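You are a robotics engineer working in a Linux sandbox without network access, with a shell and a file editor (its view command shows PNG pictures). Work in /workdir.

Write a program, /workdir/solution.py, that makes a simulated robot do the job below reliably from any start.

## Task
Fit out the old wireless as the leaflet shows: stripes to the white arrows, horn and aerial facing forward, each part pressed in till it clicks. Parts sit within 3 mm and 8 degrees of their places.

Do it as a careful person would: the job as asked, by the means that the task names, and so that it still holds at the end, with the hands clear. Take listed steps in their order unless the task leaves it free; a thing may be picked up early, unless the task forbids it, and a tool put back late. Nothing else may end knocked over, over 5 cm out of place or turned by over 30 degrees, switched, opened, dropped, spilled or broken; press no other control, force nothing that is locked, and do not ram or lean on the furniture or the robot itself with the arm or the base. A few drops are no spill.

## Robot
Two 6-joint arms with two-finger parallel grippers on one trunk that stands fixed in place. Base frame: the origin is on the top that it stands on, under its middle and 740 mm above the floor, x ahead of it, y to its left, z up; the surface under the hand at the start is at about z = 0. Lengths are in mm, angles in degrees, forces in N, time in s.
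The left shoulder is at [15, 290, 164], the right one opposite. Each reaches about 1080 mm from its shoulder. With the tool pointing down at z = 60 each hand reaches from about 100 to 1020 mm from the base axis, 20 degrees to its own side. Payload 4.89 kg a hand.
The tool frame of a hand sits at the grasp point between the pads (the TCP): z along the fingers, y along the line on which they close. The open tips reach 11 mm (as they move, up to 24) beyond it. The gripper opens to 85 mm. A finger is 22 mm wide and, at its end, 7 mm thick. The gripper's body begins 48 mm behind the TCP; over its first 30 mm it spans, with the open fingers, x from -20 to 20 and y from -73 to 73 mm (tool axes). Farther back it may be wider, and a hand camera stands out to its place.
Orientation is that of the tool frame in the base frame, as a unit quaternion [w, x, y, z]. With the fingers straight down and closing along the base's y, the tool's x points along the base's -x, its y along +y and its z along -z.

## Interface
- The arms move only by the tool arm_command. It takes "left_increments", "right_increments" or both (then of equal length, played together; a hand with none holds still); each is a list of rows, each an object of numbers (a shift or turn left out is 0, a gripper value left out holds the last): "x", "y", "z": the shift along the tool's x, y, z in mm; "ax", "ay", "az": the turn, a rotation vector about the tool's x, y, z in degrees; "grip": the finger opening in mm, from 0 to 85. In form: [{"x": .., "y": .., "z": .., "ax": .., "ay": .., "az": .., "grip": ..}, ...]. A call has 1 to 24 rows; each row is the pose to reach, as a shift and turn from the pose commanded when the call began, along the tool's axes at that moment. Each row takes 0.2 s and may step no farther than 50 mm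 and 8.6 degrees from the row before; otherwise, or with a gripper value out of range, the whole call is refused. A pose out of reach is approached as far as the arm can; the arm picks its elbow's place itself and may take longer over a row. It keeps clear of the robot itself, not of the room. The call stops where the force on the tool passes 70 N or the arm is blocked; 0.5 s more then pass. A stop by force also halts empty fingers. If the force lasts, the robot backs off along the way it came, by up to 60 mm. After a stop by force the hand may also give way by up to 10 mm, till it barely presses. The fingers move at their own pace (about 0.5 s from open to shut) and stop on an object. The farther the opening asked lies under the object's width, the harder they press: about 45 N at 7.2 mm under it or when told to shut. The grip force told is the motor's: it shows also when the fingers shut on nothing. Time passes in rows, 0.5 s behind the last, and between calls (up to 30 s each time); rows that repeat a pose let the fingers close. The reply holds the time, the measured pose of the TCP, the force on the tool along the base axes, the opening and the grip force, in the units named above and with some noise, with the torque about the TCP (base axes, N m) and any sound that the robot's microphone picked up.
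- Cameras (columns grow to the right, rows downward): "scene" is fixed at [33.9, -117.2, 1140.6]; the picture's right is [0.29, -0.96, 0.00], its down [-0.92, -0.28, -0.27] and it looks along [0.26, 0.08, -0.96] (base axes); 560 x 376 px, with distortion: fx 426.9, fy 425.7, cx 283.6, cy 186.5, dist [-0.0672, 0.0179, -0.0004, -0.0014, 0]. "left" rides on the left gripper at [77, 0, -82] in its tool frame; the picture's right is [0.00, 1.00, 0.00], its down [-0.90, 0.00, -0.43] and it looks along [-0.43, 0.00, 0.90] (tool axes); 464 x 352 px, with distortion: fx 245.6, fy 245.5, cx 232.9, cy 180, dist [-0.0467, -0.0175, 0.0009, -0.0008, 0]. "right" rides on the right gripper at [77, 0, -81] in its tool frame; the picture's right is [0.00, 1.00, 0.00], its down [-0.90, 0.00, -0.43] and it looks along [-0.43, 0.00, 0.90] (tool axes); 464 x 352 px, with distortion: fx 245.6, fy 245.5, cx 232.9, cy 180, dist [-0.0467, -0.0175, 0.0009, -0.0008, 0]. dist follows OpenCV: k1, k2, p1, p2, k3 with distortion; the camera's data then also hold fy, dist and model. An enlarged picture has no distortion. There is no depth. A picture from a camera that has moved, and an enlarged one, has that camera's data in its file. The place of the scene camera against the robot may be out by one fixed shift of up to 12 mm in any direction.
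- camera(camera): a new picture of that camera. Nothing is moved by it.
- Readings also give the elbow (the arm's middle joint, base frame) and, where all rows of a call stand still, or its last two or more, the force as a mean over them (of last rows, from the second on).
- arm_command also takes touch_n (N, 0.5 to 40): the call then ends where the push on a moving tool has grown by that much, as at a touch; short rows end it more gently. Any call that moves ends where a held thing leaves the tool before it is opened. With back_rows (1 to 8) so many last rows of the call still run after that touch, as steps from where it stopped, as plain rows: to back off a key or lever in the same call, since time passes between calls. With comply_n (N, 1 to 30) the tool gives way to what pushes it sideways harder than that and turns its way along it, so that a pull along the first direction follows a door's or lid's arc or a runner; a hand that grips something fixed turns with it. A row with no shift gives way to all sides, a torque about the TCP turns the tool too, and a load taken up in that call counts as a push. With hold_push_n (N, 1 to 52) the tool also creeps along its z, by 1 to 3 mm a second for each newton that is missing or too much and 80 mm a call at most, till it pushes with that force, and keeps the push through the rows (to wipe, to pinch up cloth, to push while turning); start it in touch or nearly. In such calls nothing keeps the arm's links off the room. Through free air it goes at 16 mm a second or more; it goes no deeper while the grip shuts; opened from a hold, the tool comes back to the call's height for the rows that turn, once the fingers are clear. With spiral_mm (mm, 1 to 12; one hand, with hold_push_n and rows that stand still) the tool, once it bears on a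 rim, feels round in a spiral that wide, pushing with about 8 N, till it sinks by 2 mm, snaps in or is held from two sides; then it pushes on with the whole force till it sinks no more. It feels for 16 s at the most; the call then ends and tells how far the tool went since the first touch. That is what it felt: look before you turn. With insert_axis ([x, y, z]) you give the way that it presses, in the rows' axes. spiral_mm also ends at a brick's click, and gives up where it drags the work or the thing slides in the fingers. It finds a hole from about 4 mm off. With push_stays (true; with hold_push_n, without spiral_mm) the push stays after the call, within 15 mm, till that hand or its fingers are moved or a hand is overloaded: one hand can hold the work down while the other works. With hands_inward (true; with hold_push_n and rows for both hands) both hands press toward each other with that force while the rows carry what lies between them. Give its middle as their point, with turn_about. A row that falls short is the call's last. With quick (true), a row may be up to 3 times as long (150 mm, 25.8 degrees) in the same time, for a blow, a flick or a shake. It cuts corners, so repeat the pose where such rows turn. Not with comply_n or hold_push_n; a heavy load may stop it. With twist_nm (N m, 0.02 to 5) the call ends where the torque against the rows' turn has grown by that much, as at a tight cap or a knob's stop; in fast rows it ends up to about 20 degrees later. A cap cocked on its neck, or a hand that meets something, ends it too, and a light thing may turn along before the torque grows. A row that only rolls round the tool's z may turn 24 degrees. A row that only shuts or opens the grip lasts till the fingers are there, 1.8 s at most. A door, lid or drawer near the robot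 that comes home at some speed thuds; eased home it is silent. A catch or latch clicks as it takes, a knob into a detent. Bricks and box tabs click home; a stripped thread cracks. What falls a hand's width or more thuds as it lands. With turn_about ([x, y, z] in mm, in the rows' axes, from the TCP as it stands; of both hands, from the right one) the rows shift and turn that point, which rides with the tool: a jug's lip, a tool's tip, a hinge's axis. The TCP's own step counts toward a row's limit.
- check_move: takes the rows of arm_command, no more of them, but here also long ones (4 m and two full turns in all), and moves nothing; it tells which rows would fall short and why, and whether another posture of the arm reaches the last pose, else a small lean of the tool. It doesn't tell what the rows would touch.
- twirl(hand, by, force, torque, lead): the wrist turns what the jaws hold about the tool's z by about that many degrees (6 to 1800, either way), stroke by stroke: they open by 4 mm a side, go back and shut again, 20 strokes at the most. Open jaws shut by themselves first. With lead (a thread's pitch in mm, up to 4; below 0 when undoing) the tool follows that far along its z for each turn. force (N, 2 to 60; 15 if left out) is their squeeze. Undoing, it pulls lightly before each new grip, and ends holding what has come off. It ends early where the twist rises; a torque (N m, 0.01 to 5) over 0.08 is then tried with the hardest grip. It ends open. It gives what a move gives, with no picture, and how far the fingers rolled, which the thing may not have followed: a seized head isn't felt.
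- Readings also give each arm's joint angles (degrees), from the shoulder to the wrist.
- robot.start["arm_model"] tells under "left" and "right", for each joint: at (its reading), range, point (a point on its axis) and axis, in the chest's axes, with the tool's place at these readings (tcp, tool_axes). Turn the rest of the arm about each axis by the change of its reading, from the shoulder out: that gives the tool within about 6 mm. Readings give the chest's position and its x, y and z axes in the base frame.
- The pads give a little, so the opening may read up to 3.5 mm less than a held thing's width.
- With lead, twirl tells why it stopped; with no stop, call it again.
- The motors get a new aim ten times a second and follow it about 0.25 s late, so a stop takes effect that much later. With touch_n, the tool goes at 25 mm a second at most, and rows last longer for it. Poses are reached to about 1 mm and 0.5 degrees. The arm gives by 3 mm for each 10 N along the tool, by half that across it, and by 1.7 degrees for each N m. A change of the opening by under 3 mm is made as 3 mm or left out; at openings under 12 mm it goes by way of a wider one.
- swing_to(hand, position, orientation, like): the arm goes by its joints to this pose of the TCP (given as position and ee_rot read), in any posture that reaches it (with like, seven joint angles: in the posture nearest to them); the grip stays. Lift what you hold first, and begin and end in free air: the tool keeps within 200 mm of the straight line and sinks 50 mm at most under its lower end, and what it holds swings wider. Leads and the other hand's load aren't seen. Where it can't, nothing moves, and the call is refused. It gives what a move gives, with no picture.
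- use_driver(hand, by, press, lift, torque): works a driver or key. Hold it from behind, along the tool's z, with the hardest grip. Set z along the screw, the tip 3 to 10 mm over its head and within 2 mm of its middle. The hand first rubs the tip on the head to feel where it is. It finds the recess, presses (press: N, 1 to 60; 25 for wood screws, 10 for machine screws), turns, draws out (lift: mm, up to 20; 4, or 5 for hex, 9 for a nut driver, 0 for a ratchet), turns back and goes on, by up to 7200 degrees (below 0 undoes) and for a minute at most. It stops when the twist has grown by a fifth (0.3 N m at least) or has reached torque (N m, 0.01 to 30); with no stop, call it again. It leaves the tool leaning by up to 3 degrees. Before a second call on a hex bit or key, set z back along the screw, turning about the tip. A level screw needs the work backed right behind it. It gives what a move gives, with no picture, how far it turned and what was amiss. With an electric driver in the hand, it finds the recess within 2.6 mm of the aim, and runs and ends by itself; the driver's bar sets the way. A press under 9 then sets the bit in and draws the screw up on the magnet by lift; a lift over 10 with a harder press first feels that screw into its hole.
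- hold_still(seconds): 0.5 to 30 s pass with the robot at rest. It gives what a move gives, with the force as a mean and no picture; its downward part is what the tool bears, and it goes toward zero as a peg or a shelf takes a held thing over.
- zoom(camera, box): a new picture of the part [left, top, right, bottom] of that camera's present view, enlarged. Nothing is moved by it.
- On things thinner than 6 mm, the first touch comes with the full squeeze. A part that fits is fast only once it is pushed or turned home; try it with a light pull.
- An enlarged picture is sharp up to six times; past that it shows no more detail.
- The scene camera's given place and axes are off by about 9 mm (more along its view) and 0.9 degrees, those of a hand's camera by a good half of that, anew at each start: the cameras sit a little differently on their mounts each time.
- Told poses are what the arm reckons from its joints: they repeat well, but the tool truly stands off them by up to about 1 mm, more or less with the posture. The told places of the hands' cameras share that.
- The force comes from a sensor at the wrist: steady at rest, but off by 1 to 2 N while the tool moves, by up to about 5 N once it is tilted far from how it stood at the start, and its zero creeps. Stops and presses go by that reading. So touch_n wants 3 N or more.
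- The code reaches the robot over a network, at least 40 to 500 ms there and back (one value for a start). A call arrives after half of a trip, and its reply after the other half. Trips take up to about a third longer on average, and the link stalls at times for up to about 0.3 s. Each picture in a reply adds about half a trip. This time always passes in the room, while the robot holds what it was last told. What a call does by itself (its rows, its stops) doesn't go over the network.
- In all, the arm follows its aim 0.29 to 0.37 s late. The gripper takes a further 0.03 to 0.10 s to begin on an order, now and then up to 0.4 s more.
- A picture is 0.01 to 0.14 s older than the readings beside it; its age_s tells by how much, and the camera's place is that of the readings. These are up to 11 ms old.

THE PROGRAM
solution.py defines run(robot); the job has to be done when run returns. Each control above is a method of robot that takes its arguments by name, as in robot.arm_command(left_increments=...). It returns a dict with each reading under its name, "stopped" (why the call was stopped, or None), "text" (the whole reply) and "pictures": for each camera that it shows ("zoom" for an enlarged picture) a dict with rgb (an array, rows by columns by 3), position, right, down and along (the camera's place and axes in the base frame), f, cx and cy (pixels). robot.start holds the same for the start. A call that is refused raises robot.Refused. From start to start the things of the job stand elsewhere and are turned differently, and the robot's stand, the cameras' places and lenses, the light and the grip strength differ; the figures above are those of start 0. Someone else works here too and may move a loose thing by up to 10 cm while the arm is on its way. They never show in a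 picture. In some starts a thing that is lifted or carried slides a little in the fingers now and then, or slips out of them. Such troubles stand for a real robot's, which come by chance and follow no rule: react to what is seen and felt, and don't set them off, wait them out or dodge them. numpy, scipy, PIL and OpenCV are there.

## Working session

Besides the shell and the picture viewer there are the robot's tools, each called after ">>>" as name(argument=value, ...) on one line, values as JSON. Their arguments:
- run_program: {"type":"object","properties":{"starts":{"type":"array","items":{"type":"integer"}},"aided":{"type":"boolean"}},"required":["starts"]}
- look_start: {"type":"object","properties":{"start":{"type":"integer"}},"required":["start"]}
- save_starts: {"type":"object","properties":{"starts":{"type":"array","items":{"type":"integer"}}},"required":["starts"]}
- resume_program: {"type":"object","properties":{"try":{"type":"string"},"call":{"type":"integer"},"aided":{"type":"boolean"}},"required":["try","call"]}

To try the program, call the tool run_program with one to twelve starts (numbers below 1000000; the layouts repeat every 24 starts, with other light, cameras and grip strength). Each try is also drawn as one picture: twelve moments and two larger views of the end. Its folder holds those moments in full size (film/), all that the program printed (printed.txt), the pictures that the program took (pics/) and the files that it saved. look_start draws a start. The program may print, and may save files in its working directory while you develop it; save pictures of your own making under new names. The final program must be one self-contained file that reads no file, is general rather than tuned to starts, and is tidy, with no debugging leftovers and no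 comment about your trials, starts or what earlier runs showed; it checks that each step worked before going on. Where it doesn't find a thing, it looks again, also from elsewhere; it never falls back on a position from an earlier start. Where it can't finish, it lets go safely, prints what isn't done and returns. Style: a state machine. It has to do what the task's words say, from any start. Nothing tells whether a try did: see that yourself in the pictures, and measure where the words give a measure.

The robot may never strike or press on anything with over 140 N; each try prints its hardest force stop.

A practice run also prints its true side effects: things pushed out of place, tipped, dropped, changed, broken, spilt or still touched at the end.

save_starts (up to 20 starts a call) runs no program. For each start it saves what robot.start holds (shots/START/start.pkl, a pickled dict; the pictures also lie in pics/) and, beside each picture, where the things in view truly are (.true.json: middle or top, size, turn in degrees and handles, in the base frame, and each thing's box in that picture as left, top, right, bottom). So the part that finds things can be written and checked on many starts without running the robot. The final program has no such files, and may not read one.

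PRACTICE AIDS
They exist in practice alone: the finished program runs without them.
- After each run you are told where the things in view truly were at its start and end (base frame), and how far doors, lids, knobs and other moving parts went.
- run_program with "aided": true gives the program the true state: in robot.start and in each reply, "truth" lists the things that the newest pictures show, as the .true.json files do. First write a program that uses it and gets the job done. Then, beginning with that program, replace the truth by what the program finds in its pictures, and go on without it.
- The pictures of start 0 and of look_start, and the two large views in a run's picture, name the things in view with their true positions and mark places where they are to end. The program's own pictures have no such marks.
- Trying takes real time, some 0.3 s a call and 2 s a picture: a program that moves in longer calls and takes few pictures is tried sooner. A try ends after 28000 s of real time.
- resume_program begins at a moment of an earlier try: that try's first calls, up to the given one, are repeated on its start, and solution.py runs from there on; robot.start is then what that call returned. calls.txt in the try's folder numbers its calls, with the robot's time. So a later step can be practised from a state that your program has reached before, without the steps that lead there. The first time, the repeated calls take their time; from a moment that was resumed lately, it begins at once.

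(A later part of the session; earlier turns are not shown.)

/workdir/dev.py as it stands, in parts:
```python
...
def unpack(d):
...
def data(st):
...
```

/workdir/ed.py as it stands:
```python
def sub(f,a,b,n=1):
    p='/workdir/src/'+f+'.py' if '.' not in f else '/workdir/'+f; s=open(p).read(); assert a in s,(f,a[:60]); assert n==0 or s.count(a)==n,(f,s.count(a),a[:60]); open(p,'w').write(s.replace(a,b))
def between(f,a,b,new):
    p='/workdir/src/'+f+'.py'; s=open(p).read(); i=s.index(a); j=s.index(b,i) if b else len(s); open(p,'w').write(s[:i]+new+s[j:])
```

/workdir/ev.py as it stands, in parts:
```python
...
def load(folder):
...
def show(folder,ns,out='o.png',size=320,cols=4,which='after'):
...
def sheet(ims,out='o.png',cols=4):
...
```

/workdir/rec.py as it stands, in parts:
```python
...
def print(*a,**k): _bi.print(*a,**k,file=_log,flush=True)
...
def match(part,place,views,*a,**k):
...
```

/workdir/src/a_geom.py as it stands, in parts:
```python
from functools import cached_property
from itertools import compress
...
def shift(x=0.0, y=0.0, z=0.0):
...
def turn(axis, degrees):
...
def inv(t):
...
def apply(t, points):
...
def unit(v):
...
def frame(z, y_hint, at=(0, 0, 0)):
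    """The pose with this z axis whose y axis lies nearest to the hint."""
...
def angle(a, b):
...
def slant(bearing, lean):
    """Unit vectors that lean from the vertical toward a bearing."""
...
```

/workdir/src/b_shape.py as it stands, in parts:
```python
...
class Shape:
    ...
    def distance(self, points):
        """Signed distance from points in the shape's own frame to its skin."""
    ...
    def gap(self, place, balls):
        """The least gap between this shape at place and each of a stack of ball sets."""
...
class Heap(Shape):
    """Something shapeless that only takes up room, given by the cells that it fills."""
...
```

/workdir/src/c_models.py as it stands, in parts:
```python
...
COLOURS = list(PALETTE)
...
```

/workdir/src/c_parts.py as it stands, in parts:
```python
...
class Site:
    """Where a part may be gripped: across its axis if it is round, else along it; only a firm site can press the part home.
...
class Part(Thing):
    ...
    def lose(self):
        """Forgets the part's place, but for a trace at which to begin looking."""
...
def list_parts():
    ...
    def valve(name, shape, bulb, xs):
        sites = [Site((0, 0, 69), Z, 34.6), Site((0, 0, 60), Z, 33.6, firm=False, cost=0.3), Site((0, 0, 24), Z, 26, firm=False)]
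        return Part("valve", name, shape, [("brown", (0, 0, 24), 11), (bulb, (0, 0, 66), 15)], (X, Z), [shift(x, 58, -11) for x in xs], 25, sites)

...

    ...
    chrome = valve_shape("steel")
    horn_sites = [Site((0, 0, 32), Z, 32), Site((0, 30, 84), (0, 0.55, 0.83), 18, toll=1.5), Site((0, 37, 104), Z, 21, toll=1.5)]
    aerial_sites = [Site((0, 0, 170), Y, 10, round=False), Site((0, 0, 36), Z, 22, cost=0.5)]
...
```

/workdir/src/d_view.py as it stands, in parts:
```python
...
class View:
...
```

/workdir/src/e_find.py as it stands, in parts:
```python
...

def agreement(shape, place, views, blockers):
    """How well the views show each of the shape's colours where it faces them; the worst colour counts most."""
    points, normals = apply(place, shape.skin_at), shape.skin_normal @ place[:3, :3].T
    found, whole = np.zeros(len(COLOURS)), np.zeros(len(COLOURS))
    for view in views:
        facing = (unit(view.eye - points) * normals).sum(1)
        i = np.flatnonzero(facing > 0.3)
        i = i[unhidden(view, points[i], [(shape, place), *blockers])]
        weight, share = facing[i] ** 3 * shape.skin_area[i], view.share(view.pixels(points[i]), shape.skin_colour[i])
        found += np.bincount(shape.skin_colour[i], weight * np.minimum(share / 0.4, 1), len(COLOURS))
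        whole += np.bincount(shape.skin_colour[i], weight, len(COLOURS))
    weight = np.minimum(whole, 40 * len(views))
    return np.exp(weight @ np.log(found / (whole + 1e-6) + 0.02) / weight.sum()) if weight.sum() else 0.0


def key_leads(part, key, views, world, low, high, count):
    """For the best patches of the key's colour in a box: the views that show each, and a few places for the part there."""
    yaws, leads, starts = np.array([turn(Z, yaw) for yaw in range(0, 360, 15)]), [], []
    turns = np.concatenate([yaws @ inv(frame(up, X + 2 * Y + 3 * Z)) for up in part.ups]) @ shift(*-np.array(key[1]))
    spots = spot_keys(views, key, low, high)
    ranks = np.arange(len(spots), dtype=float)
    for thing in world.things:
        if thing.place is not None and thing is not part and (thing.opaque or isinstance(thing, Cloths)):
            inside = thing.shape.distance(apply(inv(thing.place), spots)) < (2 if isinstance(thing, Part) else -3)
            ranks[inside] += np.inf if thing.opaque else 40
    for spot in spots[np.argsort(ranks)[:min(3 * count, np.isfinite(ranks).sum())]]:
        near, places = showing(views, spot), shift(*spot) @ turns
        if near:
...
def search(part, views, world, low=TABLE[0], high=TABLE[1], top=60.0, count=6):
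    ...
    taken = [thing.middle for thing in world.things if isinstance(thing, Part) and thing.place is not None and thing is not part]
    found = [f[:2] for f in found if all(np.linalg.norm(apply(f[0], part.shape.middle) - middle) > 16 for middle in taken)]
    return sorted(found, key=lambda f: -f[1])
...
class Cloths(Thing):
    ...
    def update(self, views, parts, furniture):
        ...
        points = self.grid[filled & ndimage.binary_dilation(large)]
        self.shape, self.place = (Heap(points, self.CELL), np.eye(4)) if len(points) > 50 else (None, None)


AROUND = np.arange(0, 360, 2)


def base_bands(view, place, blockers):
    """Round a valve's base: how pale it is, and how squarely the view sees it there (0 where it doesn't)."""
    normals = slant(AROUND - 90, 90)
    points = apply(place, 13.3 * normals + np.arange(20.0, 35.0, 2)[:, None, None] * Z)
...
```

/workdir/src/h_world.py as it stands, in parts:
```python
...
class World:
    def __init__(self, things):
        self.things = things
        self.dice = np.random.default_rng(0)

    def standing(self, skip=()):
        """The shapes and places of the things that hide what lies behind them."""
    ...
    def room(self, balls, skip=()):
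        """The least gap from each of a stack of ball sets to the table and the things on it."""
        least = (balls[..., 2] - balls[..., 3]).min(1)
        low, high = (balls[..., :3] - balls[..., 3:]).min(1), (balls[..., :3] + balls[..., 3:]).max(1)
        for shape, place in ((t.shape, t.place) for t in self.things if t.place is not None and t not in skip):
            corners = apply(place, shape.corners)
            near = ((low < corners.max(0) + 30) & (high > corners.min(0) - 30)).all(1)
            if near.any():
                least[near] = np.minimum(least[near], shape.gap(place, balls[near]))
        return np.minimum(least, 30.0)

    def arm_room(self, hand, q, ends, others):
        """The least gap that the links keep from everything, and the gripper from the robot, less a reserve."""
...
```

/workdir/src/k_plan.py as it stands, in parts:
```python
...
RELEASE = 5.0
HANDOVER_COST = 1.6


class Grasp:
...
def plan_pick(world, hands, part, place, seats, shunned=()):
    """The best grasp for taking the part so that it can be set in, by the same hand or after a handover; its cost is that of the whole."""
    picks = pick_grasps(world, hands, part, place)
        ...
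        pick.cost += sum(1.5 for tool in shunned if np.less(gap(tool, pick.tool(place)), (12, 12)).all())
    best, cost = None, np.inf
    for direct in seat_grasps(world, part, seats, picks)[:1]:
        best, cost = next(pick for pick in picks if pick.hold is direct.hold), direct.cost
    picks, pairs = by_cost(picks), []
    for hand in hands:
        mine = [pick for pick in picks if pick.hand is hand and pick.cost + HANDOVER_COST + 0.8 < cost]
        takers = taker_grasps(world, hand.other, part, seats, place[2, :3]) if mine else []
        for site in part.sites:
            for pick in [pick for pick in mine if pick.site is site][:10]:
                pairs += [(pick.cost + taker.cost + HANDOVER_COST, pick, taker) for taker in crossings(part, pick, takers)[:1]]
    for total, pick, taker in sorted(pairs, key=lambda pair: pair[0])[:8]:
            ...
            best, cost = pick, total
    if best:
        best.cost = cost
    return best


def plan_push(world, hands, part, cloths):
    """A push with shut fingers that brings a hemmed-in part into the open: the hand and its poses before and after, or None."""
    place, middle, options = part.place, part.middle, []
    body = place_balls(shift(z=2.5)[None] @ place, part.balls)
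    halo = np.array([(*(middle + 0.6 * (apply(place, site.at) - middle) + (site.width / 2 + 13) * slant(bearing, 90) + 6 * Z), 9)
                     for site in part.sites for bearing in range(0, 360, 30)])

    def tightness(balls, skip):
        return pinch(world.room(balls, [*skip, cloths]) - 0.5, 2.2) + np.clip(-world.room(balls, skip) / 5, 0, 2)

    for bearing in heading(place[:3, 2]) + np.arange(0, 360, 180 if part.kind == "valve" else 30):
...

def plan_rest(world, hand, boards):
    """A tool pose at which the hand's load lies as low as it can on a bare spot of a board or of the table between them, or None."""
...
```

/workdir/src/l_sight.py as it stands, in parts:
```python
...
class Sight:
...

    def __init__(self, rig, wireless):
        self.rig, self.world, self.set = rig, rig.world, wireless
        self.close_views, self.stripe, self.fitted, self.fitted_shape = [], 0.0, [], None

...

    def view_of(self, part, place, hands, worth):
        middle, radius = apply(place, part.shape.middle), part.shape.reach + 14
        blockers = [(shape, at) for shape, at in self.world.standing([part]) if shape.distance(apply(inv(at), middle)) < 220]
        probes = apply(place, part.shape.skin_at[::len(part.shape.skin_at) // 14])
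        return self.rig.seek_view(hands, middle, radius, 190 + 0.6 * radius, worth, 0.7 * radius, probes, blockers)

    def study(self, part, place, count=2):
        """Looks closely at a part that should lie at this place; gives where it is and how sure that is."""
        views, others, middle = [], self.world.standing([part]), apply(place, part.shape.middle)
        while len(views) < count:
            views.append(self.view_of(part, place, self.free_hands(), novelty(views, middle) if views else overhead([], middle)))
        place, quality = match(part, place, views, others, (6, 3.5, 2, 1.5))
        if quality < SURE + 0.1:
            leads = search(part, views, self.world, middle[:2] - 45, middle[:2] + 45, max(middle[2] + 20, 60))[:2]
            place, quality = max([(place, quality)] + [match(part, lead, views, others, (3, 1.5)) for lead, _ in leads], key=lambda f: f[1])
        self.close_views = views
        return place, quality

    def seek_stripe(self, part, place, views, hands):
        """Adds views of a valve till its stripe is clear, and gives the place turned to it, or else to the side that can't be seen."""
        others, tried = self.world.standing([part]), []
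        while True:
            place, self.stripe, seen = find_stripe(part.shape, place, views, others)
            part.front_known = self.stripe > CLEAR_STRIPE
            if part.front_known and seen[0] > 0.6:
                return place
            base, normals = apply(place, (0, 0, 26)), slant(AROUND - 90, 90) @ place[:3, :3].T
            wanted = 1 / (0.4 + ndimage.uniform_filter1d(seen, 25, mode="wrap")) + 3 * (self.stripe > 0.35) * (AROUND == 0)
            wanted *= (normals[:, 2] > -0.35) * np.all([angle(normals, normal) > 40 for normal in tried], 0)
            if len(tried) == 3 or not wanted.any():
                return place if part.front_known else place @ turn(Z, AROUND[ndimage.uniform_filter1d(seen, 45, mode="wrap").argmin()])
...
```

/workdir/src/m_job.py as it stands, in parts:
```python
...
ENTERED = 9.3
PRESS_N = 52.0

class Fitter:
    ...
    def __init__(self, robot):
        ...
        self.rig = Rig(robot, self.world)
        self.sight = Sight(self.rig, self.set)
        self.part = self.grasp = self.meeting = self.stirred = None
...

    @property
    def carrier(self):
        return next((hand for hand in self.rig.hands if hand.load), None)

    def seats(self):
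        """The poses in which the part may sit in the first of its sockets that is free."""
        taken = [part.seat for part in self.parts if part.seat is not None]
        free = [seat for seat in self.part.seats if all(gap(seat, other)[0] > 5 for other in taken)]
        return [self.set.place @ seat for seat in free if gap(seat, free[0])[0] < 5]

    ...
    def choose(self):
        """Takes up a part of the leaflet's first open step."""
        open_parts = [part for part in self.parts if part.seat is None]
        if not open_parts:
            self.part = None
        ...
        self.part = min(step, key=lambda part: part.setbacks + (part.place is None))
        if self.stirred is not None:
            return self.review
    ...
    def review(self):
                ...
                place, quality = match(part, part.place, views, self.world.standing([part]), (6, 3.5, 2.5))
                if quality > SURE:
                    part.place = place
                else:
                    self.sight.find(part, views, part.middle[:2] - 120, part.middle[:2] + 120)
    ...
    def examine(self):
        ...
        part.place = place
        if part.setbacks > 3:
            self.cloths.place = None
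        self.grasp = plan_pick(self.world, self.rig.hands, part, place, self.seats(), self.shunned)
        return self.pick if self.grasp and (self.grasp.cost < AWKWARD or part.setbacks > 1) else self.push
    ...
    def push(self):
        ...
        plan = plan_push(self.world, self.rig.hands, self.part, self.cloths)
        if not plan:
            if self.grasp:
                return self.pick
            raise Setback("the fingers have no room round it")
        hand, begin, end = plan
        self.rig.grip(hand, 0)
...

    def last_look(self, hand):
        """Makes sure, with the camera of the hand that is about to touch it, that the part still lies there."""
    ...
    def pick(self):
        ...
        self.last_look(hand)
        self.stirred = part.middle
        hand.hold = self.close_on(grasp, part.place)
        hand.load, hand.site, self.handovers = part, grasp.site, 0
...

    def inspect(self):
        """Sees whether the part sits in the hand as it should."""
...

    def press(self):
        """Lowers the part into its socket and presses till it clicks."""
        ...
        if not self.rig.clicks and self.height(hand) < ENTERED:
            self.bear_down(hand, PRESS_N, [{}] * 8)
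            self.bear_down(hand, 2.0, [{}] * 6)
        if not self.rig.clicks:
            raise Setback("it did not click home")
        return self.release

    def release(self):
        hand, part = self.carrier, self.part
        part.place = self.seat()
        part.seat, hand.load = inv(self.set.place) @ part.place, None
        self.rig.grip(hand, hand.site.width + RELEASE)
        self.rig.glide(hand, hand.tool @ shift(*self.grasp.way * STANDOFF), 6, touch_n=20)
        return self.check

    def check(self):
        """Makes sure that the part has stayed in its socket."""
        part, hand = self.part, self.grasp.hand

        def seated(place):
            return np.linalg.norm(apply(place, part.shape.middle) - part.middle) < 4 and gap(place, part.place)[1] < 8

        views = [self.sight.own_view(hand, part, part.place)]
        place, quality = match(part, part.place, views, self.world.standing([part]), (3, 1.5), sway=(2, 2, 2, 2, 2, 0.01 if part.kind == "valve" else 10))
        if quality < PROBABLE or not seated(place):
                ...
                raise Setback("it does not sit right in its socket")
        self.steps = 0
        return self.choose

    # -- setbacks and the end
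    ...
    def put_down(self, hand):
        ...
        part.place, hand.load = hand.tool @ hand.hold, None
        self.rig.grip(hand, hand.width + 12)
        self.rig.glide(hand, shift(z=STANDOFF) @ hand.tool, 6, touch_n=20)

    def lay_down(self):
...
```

View /workdir/o.png

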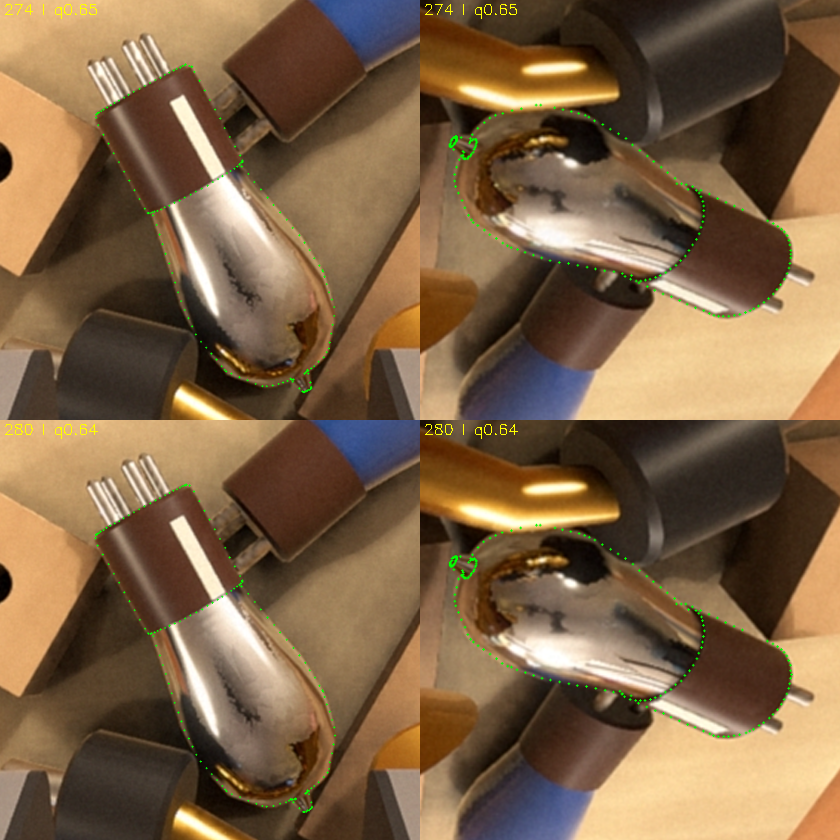

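```bash
cd /workdir; grep -n -i "output" runs/014_start2/log.txt | cut -c1-150 | head -24; python - <<'EOF'
from ev import *
E=[e for e in load('runs/014_start2') if e['name']=='study' and e['part']=='output valve' and np.linalg.norm(e['after'][:2,3]-(503,445))<80]; print([(e['n'],round(e['q'],2)) for e in E])
show('runs/014_start2',[e['n'] for e in E][:3],size=330,cols=3)
EOF
```

```text
10:   [87] study output valve q0.09 at [527.  95.  85.] err[  20.7 -227.4   64.1] tilt 5/99 yaw -58/-46
11:   [92] study output valve q0.40 at [587.  16.  15.] err[  80.6 -305.8   -6. ] tilt 106/99 yaw 156/-46
12:   [97] study output valve q0.18 at [567.  32. 120.] err[  60.7 -290.3   99.5] tilt 87/99 yaw 13/-46
13:   [103] study output valve q0.28 at [445.  49. 117.] err[ -61.3 -273.    95.6] tilt 36/99 yaw -9/-46
14:   [103] find output valve None
25:   [156] study output valve q0.10 at [564.  33. 128.] err[  57.9 -288.6  106.8] tilt 20/99 yaw -92/-46
26:   [160] study output valve q0.40 at [555.   5. 195.] err[  49.3 -317.1  174.4] tilt 4/99 yaw 122/-46
27:   [165] study output valve q0.32 at [556. -22. 217.] err[  50.1 -343.7  196.1] tilt 10/99 yaw 85/-46
28:   [169] study output valve q0.25 at [499. 447.  13.] err[-4.1  1.7 -3.2] tilt 80/86 yaw -54/1
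29:   [169] find output valve None
89:[305 720s] SEEK output valve
90:   [368] study output valve q0.29 at [503. 444.  11.] err[-0.5 -1.2 -4.7] tilt 79/86 yaw -114/1
91:   [372] study output valve q0.11 at [536. 186. 214.] err[161.7  44.7 104.8] tilt 15/1 yaw -163/-87
92:   [376] study output valve q0.13 at [610. 181. 185.] err[235.8  40.2  75.9] tilt 25/1 yaw -63/-87
93:   [381] study output valve q0.22 at [515.  99. 204.] err[138.6   9.3  95. ] tilt 24/1 yaw 33/-88
94:   [381] find output valve None
95:output valve: it is not to be seen
97:[382 879s] SEEK output valve
98:   [446] study output valve q0.20 at [531. 163.  32.] err[157.2  21.9 -76.7] tilt 77/1 yaw -131/-87
99:   [450] study output valve q0.26 at [514.  37. 135.] err[136.7  -1.1  25.8] tilt 14/1 yaw 53/-87
100:   [456] study output valve q0.26 at [493. 440.  23.] err[-9.8 -5.5  6.8] tilt 111/86 yaw 126/1
101:   [461] study output valve q0.18 at [629. 162.  38.] err[254.5  21.1 -70.8] tilt 11/1 yaw 21/-87
102:   [461] find output valve None
103:output valve: it is not to be seen
[(169, np.float64(0.25)), (368, np.float64(0.29)), (456, np.float64(0.26)), (534, np.float64(0.23))]
```

View /workdir/o.png

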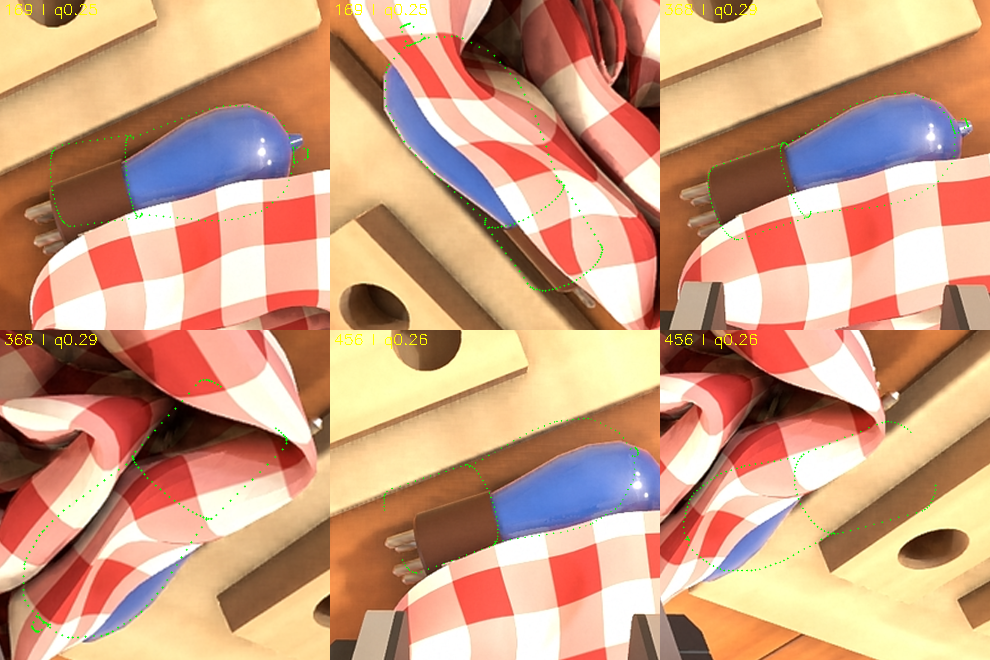

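```bash
cd /workdir; cat t19.py | cut -c1-260; cat > x1.py <<'EOF'
from ed import *
# ---- finder
between('e_find','def agreement(','def key_leads(','''def agreement(shape, place, views, blockers):
    """How well the views show each of the shape's colours where it faces them, and the vivid ones not all round it too."""
    points, normals = apply(place, shape.skin_at), shape.skin_normal @ place[:3, :3].T
    found, whole, beside = np.zeros(len(COLOURS)), np.zeros(len(COLOURS)), [np.zeros(8)]
    for view in views:
        facing = (unit(view.eye - points) * normals).sum(1)
        i = np.flatnonzero(facing > 0.3)
        i = i[unhidden(view, points[i], [(shape, place), *blockers])]
        weight, share = facing[i] ** 3 * shape.skin_area[i], view.share(view.pixels(points[i]), shape.skin_colour[i])
        found += np.bincount(shape.skin_colour[i], weight * np.minimum(share / 0.4, 1), len(COLOURS))
        whole += np.bincount(shape.skin_colour[i], weight, len(COLOURS))
        i = np.flatnonzero((np.abs(facing) < 0.25) & (shape.skin_colour == COLOURS.index("blue")))
        beside.append(np.minimum(view.share(view.pixels(points[i] + 6 * normals[i]), shape.skin_colour[i]) / 0.4, 1))
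    weight, apart = np.minimum(whole, 40 * len(views)), np.clip((0.8 - np.concatenate(beside).mean()) / 0.45, 0.1, 1)
    return apart * np.exp(weight @ np.log(found / (whole + 1e-6) + 0.02) / weight.sum()) if weight.sum() else 0.0


def at_rest(part, place, world):
    """How well the part could lie at this place, neither in mid-air nor inside something, from 0.3 to 1."""
    balls = place_balls(place[None], part.balls)
    unreal = [thing for thing in world.things if thing is part or thing.name == "unseen"]
    above = world.room(balls, unreal)[0]
    inside = -world.room(balls[:, part.balls[:, 2] > part.plunge], unreal + [thing for thing in world.things if not thing.opaque])[0]
    return np.clip(1 - max(above - 22, inside - 8, 0) / 12, 0.3, 1)


''')
sub('e_find','''    found = [f[:2] for f in found if all(''','''    found = [(f[0], f[1] * at_rest(part, f[0], world)) for f in found if all(''')
between('l_sight','    def view_of(','    def seek_stripe(','''    def view_of(self, part, place, hands, worth):
        middle, radius = apply(place, part.shape.middle), part.shape.reach + 14
        blockers = [(shape, at) for shape, at in self.world.standing([part]) if shape.distance(apply(inv(at), middle)) < 220]
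        probes = apply(place, part.shape.skin_at[::len(part.shape.skin_at) // 14])
        return self.rig.seek_view(hands, middle, radius, 190 + 0.6 * radius, worth, 0.7 * radius, probes, blockers + self.cloths.beside(part, place))

    def study(self, part, place):
        """Looks closely at a part that should lie at this place; gives where it is and how sure that is."""
        views, others, middle = [], self.world.standing([part]), apply(place, part.shape.middle)

        def measure(views):
            fits = [match(part, place, views, others, (6, 3.5, 2, 1.5))]
            if fits[0][1] < SURE + 0.1:
                leads = search(part, views, self.world, middle[:2] - 45, middle[:2] + 45, max(middle[2] + 20, 60))[:2]
                fits += [match(part, lead, views, others, (3, 1.5)) for lead, _ in leads]
            return max(((at, quality * at_rest(part, at, self.world), views) for at, quality in fits), key=lambda f: f[1])

        views.append(self.view_of(part, place, self.free_hands(), overhead([], middle)))
        views.append(self.view_of(part, place, self.free_hands(), novelty(views, middle)))
        best = measure(views)
        if LIKELY < best[1] < SURE:
            # Something may hide it from one side.
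            worst = min(views, key=lambda view: agreement(part.shape, best[0], [view], others))
            away = from_side(unit((middle - worst.eye) * (1, 1, 0)) / 4, middle)
            last = self.view_of(part, place, self.free_hands(), lambda cameras: novelty(views, middle)(cameras) + away(cameras))
            best = max(best, measure([view for view in views if view is not worst] + [last]), key=lambda f: f[1])
        self.close_views = best[2]
        return best[:2]

''')
sub('l_sight','''    def __init__(self, rig, wireless):
        self.rig, self.world, self.set = rig, rig.world, wireless
''','''    def __init__(self, rig, wireless, cloths):
        self.rig, self.world, self.set, self.cloths = rig, rig.world, wireless, cloths
''')
sub('m_job','Sight(self.rig, self.set)','Sight(self.rig, self.set, self.cloths)')
sub('l_sight','''                if quality > SURE:
                    part.place = place
                    return True''','''                if quality > (SURE if part.setbacks < 3 else PROBABLE):
                    part.place = place
                    return True''')
sub('e_find','''        self.shape, self.place = (Heap(points, self.CELL), np.eye(4)) if len(points) > 50 else (None, None)
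''','''        self.shape, self.place = (Heap(points, self.CELL), np.eye(4)) if len(points) > 50 else (None, None)

    def beside(self, part, place):
        """The shape and place of what lies close beside the part, in a list that may be empty."""
        points = np.zeros((0, 3)) if self.place is None else self.shape.points
        far = part.shape.distance(apply(inv(place), points))
        points = points[(far > 10) & (far < 70)]
        return [(Heap(points, self.CELL), np.eye(4))] if len(points) > 50 else []
''')
# ---- hemmed in
sub('h_world','''        self.dice = np.random.default_rng(0)
''','''        self.dice = np.random.default_rng(0)
        self.yielding = {}
''')
sub('h_world','''        """The least gap from each of a stack of ball sets to the table and the things on it."""''','''        """The least gap from each of a stack of ball sets to the table and the things on it, some of which may yield."""''')
sub('h_world','''        for shape, place in ((t.shape, t.place) for t in self.things if t.place is not None and t not in skip):
            corners = apply(place, shape.corners)''','''        for thing in (thing for thing in self.things if thing.place is not None and thing not in skip):
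            corners = apply(thing.place, thing.shape.corners)''')
sub('h_world','''shape.gap(place, balls[near]))''','''thing.shape.gap(thing.place, balls[near]) + self.yielding.get(thing, 0))''')
sub('h_world','''    def arm_room(''','''    @contextmanager
    def giving_way(self, things, depth):
        """For planning as if these things could be pressed in, or aside, by that much."""
        self.yielding = dict.fromkeys(things, depth)
        try:
            yield
        finally:
            self.yielding = {}

    def arm_room(''')
sub('a_geom','from functools import','from contextlib import contextmanager\nfrom functools import')
sub('k_plan','''    """The best grasp for taking the part so that it can be set in, by the same hand or after a handover; its cost is that of the whole."""''',
'''    """The best grasp for taking the part, with the cost of all that it takes to bring it into one of the seats.

    It is set in by the same hand, or after a handover, or else after it has been laid down and taken anew."""''')
sub('k_plan','''    best, cost = None, np.inf
    for direct in seat_grasps(world, part, seats, picks)[:1]:
        best, cost = next(pick for pick in picks if pick.hold is direct.hold), direct.cost
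    picks, pairs = by_cost(picks), []
''','''    picks, pairs = by_cost(picks), []
    if not picks or not seats:
        return next(iter(picks), None)
    best, cost = picks[0], picks[0].cost + REGRASP_COST
    for direct in seat_grasps(world, part, seats, picks)[:1]:
        best, cost = next(pick for pick in picks if pick.hold is direct.hold), direct.cost
''')
sub('k_plan','''    if best:
        best.cost = cost
    return best
''','''    best.cost = cost
    return best


def find_hindrance(world, hands, part, loose):
    """The loose part whose removal best frees this one, and that can itself be taken; or None."""
    options = []
    for other in loose:
        if other.shape.gap(other.place, place_balls(part.place[None], part.balls))[0] < 25:
            with world.giving_way([other], 99):
                freed = pick_grasps(world, hands, part, part.place)[:1]
            options += [(a.cost + b.cost, other) for a in freed for b in pick_grasps(world, hands, other, other.place)[:1]]
    return min(options, key=lambda option: option[0], default=(0, None))[1]
''')
sub('k_plan','HANDOVER_COST = 1.6\n','HANDOVER_COST = 1.6\nREGRASP_COST = 9.0\n')
sub('c_parts','''Site((0, 0, 60), Z, 33.6, firm=False, cost=0.3), Site((0, 0, 24), Z, 26, firm=False)]''','''Site((0, 0, 60), Z, 33.6, firm=False, cost=0.3), Site((0, 0, 24), Z, 26, firm=False),
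                 Site((0, 0, 42), Z, 30, firm=False, cost=1.0)]''')
sub('c_parts','''Site((0, 30, 84), (0, 0.55, 0.83), 18, toll=1.5), Site((0, 37, 104), Z, 21, toll=1.5)]''','''Site((0, 30, 84), (0, 0.55, 0.83), 18, toll=2.5), Site((0, 37, 104), Z, 21, toll=2.5)]''')
sub('m_job','''    def seats(self):
        """The poses in which the part may sit in the first of its sockets that is free."""
''','''    @property
    def due(self):
        """The parts of the leaflet's first open step."""
        open_parts = [part for part in self.parts if part.seat is None]
        return [part for part in open_parts if part.step == open_parts[0].step]

    def seats(self):
        """The poses in which the part may sit in the first of its sockets that is free; none before its turn."""
''')
sub('m_job','''for seat in free if gap(seat, free[0])[0] < 5]''','''for seat in free if gap(seat, free[0])[0] < 5 and self.part in self.due]''')
between('m_job','''        open_parts = [part for part in self.parts if part.seat is None]
        if not open_parts:''','''        if self.stirred is not None:''','''        self.part = min(self.due, key=lambda part: part.setbacks + (part.place is None), default=None)
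        if not self.part:
            return self.finish
''')
sub('m_job','''        if part.setbacks > 3:
            self.cloths.place = None
''','')
sub('m_job','''        if not plan:
            if self.grasp:
                return self.pick
            raise Setback("the fingers have no room round it")
''','''        if not plan or self.part.setbacks % 4 == 3:
            return self.pick if self.grasp else self.make_room
''')
sub('m_job','''    def last_look(''','''    def make_room(self):
        """Takes away a part that hems this one in; failing that, lets the fingers shove in beside it."""
        part, hands = self.part, self.rig.hands
        loose = [other for other in self.parts if other is not part and other.seat is None and other.place is not None]
        hindrance = find_hindrance(self.world, hands, part, loose) if part in self.due and part.setbacks < 6 else None
        if hindrance:
            part.setbacks += 1
            self.part = hindrance
            return self.examine
        for depth in (3, 7, 15):
            with self.world.giving_way([*loose, self.cloths], depth):
                self.grasp = plan_pick(self.world, hands, part, part.place, self.seats(), self.shunned)
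            if self.grasp:
                return self.pick
        raise Setback("the fingers have no room round it")

    def last_look(''')
between('m_job','''        self.stirred = part.middle
        hand.hold = self.close_on''','''    def inspect(''','''        self.stirred, place = part.middle, part.place
        hand.hold = self.close_on(grasp, place)
        if self.rig.glide(hand, shift(z=STANDOFF) @ hand.tool, 6, touch_n=40):
            self.let_go(hand, grasp.way)
            raise Setback("it does not come free")
        hand.load, hand.site, self.handovers = part, grasp.site, 0
        part.lose()
        self.rig.check_load(hand)
        if grasp.cost < AWKWARD and part in self.due:
            self.stirred = None
        return self.inspect if part in self.due else self.set_aside

    def let_go(self, hand, way, spare=RELEASE):
        """Opens the fingers a little and draws them back along a way in the tool's frame."""
        self.rig.grip(hand, hand.width + 1 + spare)
        self.rig.glide(hand, hand.tool @ shift(*way * STANDOFF), 6, touch_n=20)

    def set_aside(self):
        self.put_down(self.carrier)
        return self.choose

''')
sub('m_job','''        self.rig.grip(hand, hand.width + 12)
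        self.rig.glide(hand, shift(z=STANDOFF) @ hand.tool, 6, touch_n=20)
''','''        self.let_go(hand, hand.tool[2, :3], 11)
''')
# ---- thumb
sub('m_job','''        if not self.rig.clicks:
            raise Setback("it did not click home")
        return self.release
''','''        if not self.rig.clicks and self.height(hand) > 4:
            hand.site.toll += 1
            raise Setback("it did not go into its socket")
        return self.release
''')
sub('m_job','''        self.rig.grip(hand, hand.site.width + RELEASE)
        self.rig.glide(hand, hand.tool @ shift(*self.grasp.way * STANDOFF), 6, touch_n=20)
        return self.check
''','''        self.let_go(hand, self.grasp.way)
        return self.check
''')
sub('m_job','''        self.steps = 0
        return self.choose
''','''        if not self.rig.clicks:
            return self.thumb
        self.steps = 0
        return self.choose

    def thumb(self):
        """Presses a part that stands in its socket, but has not clicked, from above with shut fingers."""
        part = self.part
        seat, part.seat = part.seat, None
        hand, touch = plan_thumb(self.world, self.rig.hands, part)
        self.rig.grip(hand, 0)
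        self.rig.travel(hand, shift(z=STANDOFF) @ touch, [touch])
        self.rig.glide(hand, shift(z=-5) @ touch, 4, touch_n=5)
        if gap(hand.tool, touch)[0] < 8:
            self.press_hard(hand)
        self.rig.glide(hand, shift(z=STANDOFF) @ hand.tool, 8, touch_n=20)
        if not self.rig.clicks:
            raise Setback("it did not click home")
        part.seat, self.steps = seat, 0
        return self.choose
''')
sub('m_job','''            self.bear_down(hand, PRESS_N, [{}] * 8)
            self.bear_down(hand, 2.0, [{}] * 6)
''','''            self.press_hard(hand)
''')
sub('m_job','''    def press(self):''','''    def press_hard(self, hand):
        """Presses ever harder till there is a click, and eases off again."""
        for newtons in PRESSES:
            self.bear_down(hand, newtons, [{}] * 6)
            if self.rig.clicks:
                break
        self.bear_down(hand, 2.0, [{}] * 6)

    def press(self):''')
sub('m_job','PRESS_N = 52.0','PRESSES = (30.0, 52.0)')
sub('k_plan','''def plan_rest(''','''def plan_thumb(world, hands, part):
    """The hand and the pose at which its shut fingers touch the top of an upright part, straight over its foot."""
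    line = np.arange(part.shape.high[2], 0, -1)[:, None] * Z
    top = apply(part.place, line[(part.shape.distance(line) < 0.5).argmax()])
    tools = np.array([frame(-slant(bearing, lean), X, top) @ turn(Z, roll) @ shift(z=-tip_reach(0))
                      for bearing, lean in [(0, 0), *((b, 15) for b in range(0, 360, 45))] for roll in range(0, 360, 30)])
    costs = pinch(world.room(swept(tools, Z, 0, (0, *RUNS)), [part]) - 1, 3) + angle(-tools[:, :3, 2], Z) / 15
    costs = np.array([costs + arm_costs(world, hand, [tools, moved(tools, STANDOFF * Z)], 0) for hand in hands])
    if not np.isfinite(costs).any():
        raise Setback("its top is out of reach")
    return hands[costs.min(1).argmin()], tools[costs.min(0).argmin()]


def plan_rest(''')
EOF
python x1.py
```

```text
from dev import *
from t13 import key
from t18 import NM,LAB
def test(st):
    D=data(st); V=[unpack(v) for v in D['survey']]; W=World([]); B=list_boards(); P=list_parts(); o=[]; K=Cloths()
    W.things=[Thing('set',set_shape(),D['set']),Thing('leaflet',leaflet_shape(245),shift(y=[t for t in D['truth'] if t['name']=='leaflet'][0]['centre'][1]))]+B+P
    t0=time.time(); search_boards(V,B,W)
    for p in sorted(P,key=lambda p:('horn','aerial','coil','valve','knob').index(p.kind)-.5*(p.name=='output valve')):
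        if p.name in('horn','large knob'): K.update(V,P,W.things[:4]); W.things.append(K)
        F=search(p,V,W); F=F if F and F[0][1]>.35 else search(p,V,W,count=16); tr=[(T,t) for (t,vs),(T,q) in zip(D['close'],LAB[st]) if NM[key(t)]==p.name]; r=''
        for i,(T,q) in enumerate(F[:4]):
            c=apply(T,p.shape.middle); d=[np.linalg.norm(c-t['centre']) for _,t in tr]; k=np.argmin(d); a=angle(T[:3,2],tr[k][0][:3,2]) if p.kind!='knob' else gap(T,tr[k][0])[1]
            if d[k]<14:
                p.place=T; r+=f"{q:.2f}({d[k]:.0f},{a:.0f})"; break
            r+=f'{q:.2f}X '
        if 'X' in r or q<.45 or d[k]>4 or a>10: o.append(p.name[:3]+' '+r)
    return f"{st} {time.time()-t0:.0f}s "+' | '.join(o)
if __name__=='__main__':
    from multiprocessing import Pool
    for r in Pool(2).imap(test,list(map(int,sys.argv[1:]))): print(r,flush=True)
```

```bash
cd /workdir; cat > x1.py <<'EOF'
from ed import *
between('e_find','def at_rest(','def key_leads(','''def at_rest(part, place, world):
    """How well the part could lie at this place, neither in mid-air nor inside the furniture, from 0.3 to 1."""
    balls = place_balls(place[None], part.balls)
    above = world.room(balls, [part])[0]
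    inside = -world.room(balls[:, part.balls[:, 2] > part.plunge], [t for t in world.things if isinstance(t, Part) or not t.opaque])[0]
    return np.clip(1 - max(above - 10, inside - 7, 0) / 12, 0.3, 1)


''')
sub('e_find','and the vivid ones not all round it too.','and no blue all round it too.')
EOF
python x1.py; export OMP_NUM_THREADS=1 OPENBLAS_NUM_THREADS=1; time python t19.py 0 1 2 3 4 5 6 7 8 9 10 11
```

```text
0 54s 
1 55s gre 0.44(2,0)
2 51s yel 0.36(0,1) | gre 0.42(2,0)
3 54s hor 0.55(6,8)
4 52s yel 0.40(1,2)
5 60s 
6 49s yel 0.38(1,3)
7 51s yel 0.37(0,1) | rad 0.63(1,25)
8 53s 
9 61s yel 0.37(1,1) | out 0.38X 0.36X 0.27X 0.23X  | rad 0.38(2,161) | rad 0.39X 0.31(6,118) | rad 0.45(2,14)
10 56s yel 0.39(1,1) | rad 0.45X 0.27X 0.19X 0.18X  | sma 0.09X 0.08X 0.00X 0.00X 
11 56s 
real	5m38.038s
user	10m26.199s
sys	0m13.863s
```

```bash
cd /workdir; cat > t40.py <<'EOF'
from dev import *
from t13 import key
from t18 import NM,LAB
ims=[]
for st in (9,10):
    D=data(st)
    for (t,vs),(T,q) in zip(D['close'],LAB[st]):
        if 'valve' in t['name'] or (st==10 and 'small' in t['name']):
            print(st,t['name'],np.round(t['centre']),t['tilt'],round(q,2))
    V=[unpack(v) for v in D['survey']]
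    for c in ((330,330,20),):
        for v in showing(V,np.array(c,float),2): ims.append(cv2.resize(v.rgb,(600,455)))
sheet(ims,'o.png',2)
EOF
python t40.py
```

```text
9 radio valve [378. 378.  41.] 84 0.28
9 radio valve [401. 395.  41.] 84 0.64
9 output valve [413. 437.  28.] 85 0.32
9 radio valve [245. 448.  27.] 86 0.17
9 output valve [443. 450.  28.] 86 0.33
9 radio valve [310. 451.  27.] 86 0.26
9 radio valve [338. 472.  27.] 86 0.43
9 radio valve [273. 474.  27.] 86 0.29
10 small knob [ 277. -262.   23.] 0 0.65
10 small knob [ 217. -164.   23.] 0 0.66
10 radio valve [296. 245.  16.] 86 0.83
10 output valve [534. 283.  16.] 86 0.9
10 radio valve [397. 312.  28.] 86 0.68
10 radio valve [388. 457.  28.] 86 0.76Traceback (most recent call last):
  File "/workdir/t40.py", line 13, in <module>
    sheet(ims,'o.png',2)
    ^^^^^
NameError: name 'sheet' is not defined. Did you mean: 'shift'?
```

View /workdir/o.png

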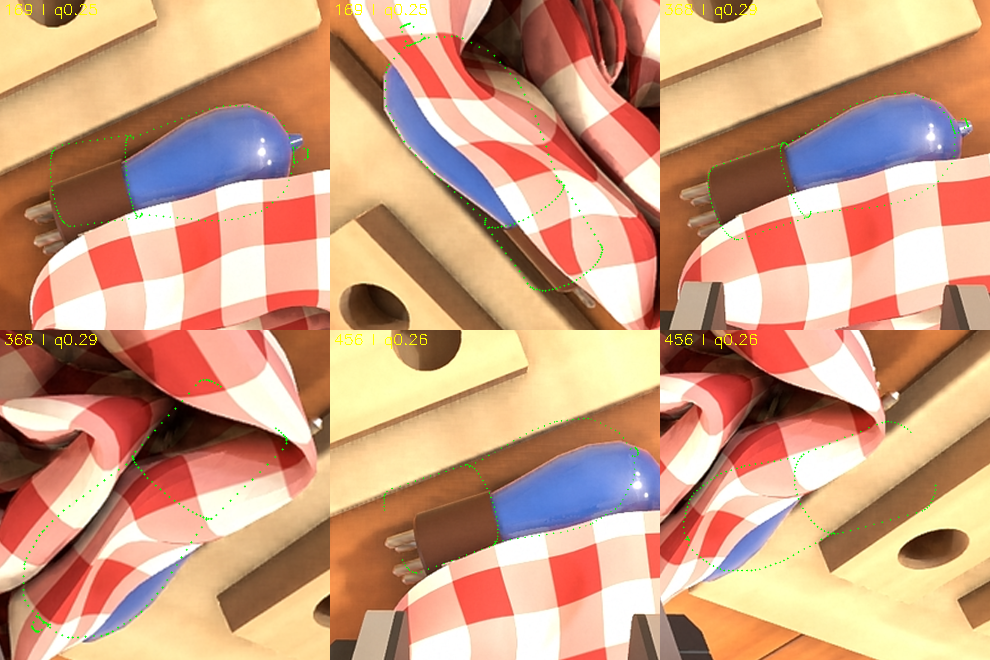

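```bash
cd /workdir; export OMP_NUM_THREADS=1 OPENBLAS_NUM_THREADS=1; cat t27.py | cut -c1-220 | head -40; time timeout 550 python t27.py 1 7 2>&1 | tail -12 | cut -c1-200
```

```text
# offline smoke test of the state machine with perception replaced by labels
from offline import *
import t22
def smoke(st):
    robot=Fake(st); F=Fitter(robot); D,W,H,P=t22.scene(st,-1); out=[]
    for a,b in zip(F.boards+F.parts,W.things[2:]): a.place=b.place
    F.set.place=D['set']; F.leaflet.shape,F.leaflet.place=W.things[1].shape,W.things[1].place; F.unseen.place=None
    g=F.examine.__func__.__globals__
    g['print']=lambda s:out.append('!'+s); g['cover']=lambda sh,p,v:np.zeros(len(p)); g['match']=lambda part,place,*a,**k:(place,.8); g['find_stripe']=lambda sh,place,*a,**k:(place,.9,np.ones(180)); g['settle_set']=lambd
    def grip(hand,w):
        site=hand.site if hand.load else F.grasp.site if F.grasp else None
        shut=site is not None and w<site.width-5 and state.__name__ in('pick','hand_over') and gap(hand.tool,F.grasp.tool(F.part.place if F.part.place is not None else F.carrier.tool@F.carrier.hold))[0]<3
        robot.r[hand.name+'_finger_force']=50 if shut else 0
        return F.rig.command(hand,[{'grip':float(site.width if shut else np.clip(w,0,85))}])
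    F.rig.grip=grip
    def bear(*a,**k): F.rig.clicks+=1
    F.bear_down=bear; state=F.choose; t=time.time()
    while state:
        if state.__name__=='examine': out.append(f"\n{F.part.name}@{robot.t:.0f}/{time.time()-t:.0f}")
        elif state.__name__ in('hand_over','push','lay_down'): out.append(state.__name__)
        state=F.step(state)
    return f'== {st} sim {robot.t:.0f} calls {robot.n} cpu {time.time()-t:.0f} '+' '.join(o if '!' in ' '.join(out[i:i+4]) else '' for i,o in enumerate(out))
if __name__=='__main__':
    from multiprocessing import Pool
    for r in Pool(2).imap(smoke,list(map(int,sys.argv[1:]))): print(r,flush=True)
radio valve@119/29 !radio valve: there is no free way 
radio valve@136/69 !radio valve: there is no free way 
radio valve@155/111 !radio valve: there is no free way 
radio valve@174/149 !radio valve: there is no free way 
radio valve@192/186 !radio valve: there is no free way 
radio valve@210/226 !radio valve: there is no free way 
radio valve@228/266 !radio valve: there is no free way 
radio valve@247/306 !radio valve: there is no free way 
radio valve@265/343 !radio valve: there is no free way 
radio valve@283/383 !radio valve: there is no free way !Not fitted: radio valve, output valve, red coil, yellow coil, green coil, large knob, small knob, small knob, horn, aerial
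== 7 sim 286 calls 119 cpu 264      
output valve@213/52 push hand_over !output valve: there is no free way !output valve: there is no free way !output valve: there is no free way !output valve: there is no free way !output valve: there 
real	7m3.768s
user	11m2.949s
sys	0m14.799s
```

```bash
cd /workdir; export OMP_NUM_THREADS=1 OPENBLAS_NUM_THREADS=1; cat > t41.py <<'EOF'
from t27 import *
import t27
g=Rig.travel.__globals__; old=Rig.travel; oroute=World.route
def parts_of(W,hand,q):
    upper,fore,wrist=hand.arm.link_balls(q); ends=place_balls(hand.arm.tools(q),hand.end_balls()); others=hand.other.balls(); own=np.concatenate([upper,np.broadcast_to(hand.arm.column,(len(upper),4,4))],1)
    A=np.concatenate([upper,fore,wrist,ends],1)
    return {k:v.round().tolist() for k,v in dict(ends=W.room(ends),links=W.room(np.concatenate([fore,wrist],1))-6,sh=5*W.room(upper[:, :4] + (0, 0, 0, SHOULDER_BULGE)),floor=(wrist[...,2]-wrist[...,3]).min(1)-LINK_FLOOR,mast=ball_gap(A,MAST[None])-6,other=ball_gap(A,others[None])-6,own=ball_gap(np.concatenate([wrist[:,2:],ends],1),own)-6,fore=ball_gap(ends,fore)+4).items()}
def route(s,hand,goal):
    r=oroute(s,hand,goal)
    if r is None:
        q=np.array([hand.q,goal]); sys.stdout.write(f"NO {hand.name} {q.round().tolist()} other {hand.other.q.round()} {hand.arm.tools(q)[:,:3,3].round().tolist()} {parts_of(s,hand,q)}\n"); route.n+=1
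        if route.n>3: os._exit(0)
    return r
route.n=0; World.route=route
smoke(int(sys.argv[1]))
EOF
(python -u t41.py 1 > a.txt 2>&1 & python -u t41.py 7 > b.txt 2>&1; wait); cat a.txt; echo; cat b.txt
```

```text
NO left [[-3.0, -6.0, 131.0, 116.0, 108.0, 118.0], [-59.0, -8.0, 141.0, 93.0, 75.0, 18.0]] other [ 36.   6. 108. 113.  90. -14.] [[399.0, 381.0, 118.0], [309.0, 451.0, 74.0]] {'ends': [30.0, 29.0], 'links': [24.0, 24.0], 'sh': [141.0, 73.0], 'floor': [163.0, 80.0], 'mast': [171.0, 266.0], 'other': [224.0, 279.0], 'own': [167.0, 72.0], 'fore': [119.0, 145.0]}
NO left [[-3.0, -6.0, 131.0, 116.0, 108.0, 118.0], [-59.0, -8.0, 141.0, 93.0, 75.0, 18.0]] other [ 35. -30.  90.  60.  90. -14.] [[399.0, 381.0, 118.0], [309.0, 451.0, 74.0]] {'ends': [30.0, 29.0], 'links': [24.0, 24.0], 'sh': [141.0, 73.0], 'floor': [163.0, 80.0], 'mast': [171.0, 266.0], 'other': [341.0, 350.0], 'own': [167.0, 72.0], 'fore': [119.0, 145.0]}
NO left [[-3.0, -6.0, 131.0, 116.0, 108.0, 118.0], [-59.0, -8.0, 141.0, 93.0, 75.0, 18.0]] other [ 35. -30.  90.  60.  90. -14.] [[399.0, 381.0, 118.0], [309.0, 451.0, 74.0]] {'ends': [30.0, 29.0], 'links': [24.0, 24.0], 'sh': [141.0, 73.0], 'floor': [163.0, 80.0], 'mast': [171.0, 266.0], 'other': [341.0, 350.0], 'own': [167.0, 72.0], 'fore': [119.0, 145.0]}
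NO left [[-3.0, -6.0, 131.0, 116.0, 108.0, 118.0], [-59.0, -8.0, 141.0, 93.0, 75.0, 18.0]] other [ 35. -30.  90.  60.  90. -14.] [[399.0, 381.0, 118.0], [309.0, 451.0, 74.0]] {'ends': [30.0, 29.0], 'links': [24.0, 24.0], 'sh': [141.0, 73.0], 'floor': [163.0, 80.0], 'mast': [171.0, 266.0], 'other': [341.0, 350.0], 'own': [167.0, 72.0], 'fore': [119.0, 145.0]}

NO right [[71.0, 65.0, 25.0, 85.0, 91.0, 167.0], [35.0, 36.0, 61.0, 47.0, 86.0, -135.0]] other [ 60. -30.  90.  60.  90. 120.] [[219.0, 431.0, 96.0], [400.0, 0.0, 230.0]] {'ends': [30.0, 30.0], 'links': [24.0, 24.0], 'sh': [150.0, 150.0], 'floor': [151.0, 216.0], 'mast': [16.0, 189.0], 'other': [12.0, 210.0], 'own': [256.0, 262.0], 'fore': [127.0, 113.0]}
NO right [[73.0, 35.0, 100.0, 169.0, 91.0, 64.0], [52.0, 7.0, 124.0, 167.0, 127.0, -140.0]] other [ 60. -30.  90.  60.  90. 120.] [[159.0, 323.0, 89.0], [400.0, -0.0, 230.0]] {'ends': [10.0, 25.0], 'links': [24.0, 24.0], 'sh': [150.0, 150.0], 'floor': [80.0, 172.0], 'mast': [72.0, 139.0], 'other': [24.0, 137.0], 'own': [272.0, 202.0], 'fore': [131.0, 92.0]}
NO right [[73.0, 35.0, 100.0, 169.0, 91.0, 64.0], [52.0, 7.0, 124.0, 167.0, 127.0, -140.0]] other [ 60. -30.  90.  60.  90. 120.] [[159.0, 323.0, 89.0], [400.0, -0.0, 230.0]] {'ends': [10.0, 25.0], 'links': [24.0, 24.0], 'sh': [150.0, 150.0], 'floor': [80.0, 172.0], 'mast': [72.0, 139.0], 'other': [24.0, 137.0], 'own': [272.0, 202.0], 'fore': [131.0, 92.0]}
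NO right [[73.0, 35.0, 100.0, 169.0, 91.0, 64.0], [52.0, 7.0, 124.0, 167.0, 127.0, -140.0]] other [ 60. -20.  47.  27.  90. 120.] [[159.0, 323.0, 89.0], [400.0, -0.0, 230.0]] {'ends': [10.0, 25.0], 'links': [24.0, 24.0], 'sh': [150.0, 150.0], 'floor': [80.0, 172.0], 'mast': [72.0, 139.0], 'other': [24.0, 318.0], 'own': [272.0, 202.0], 'fore': [131.0, 92.0]}
```

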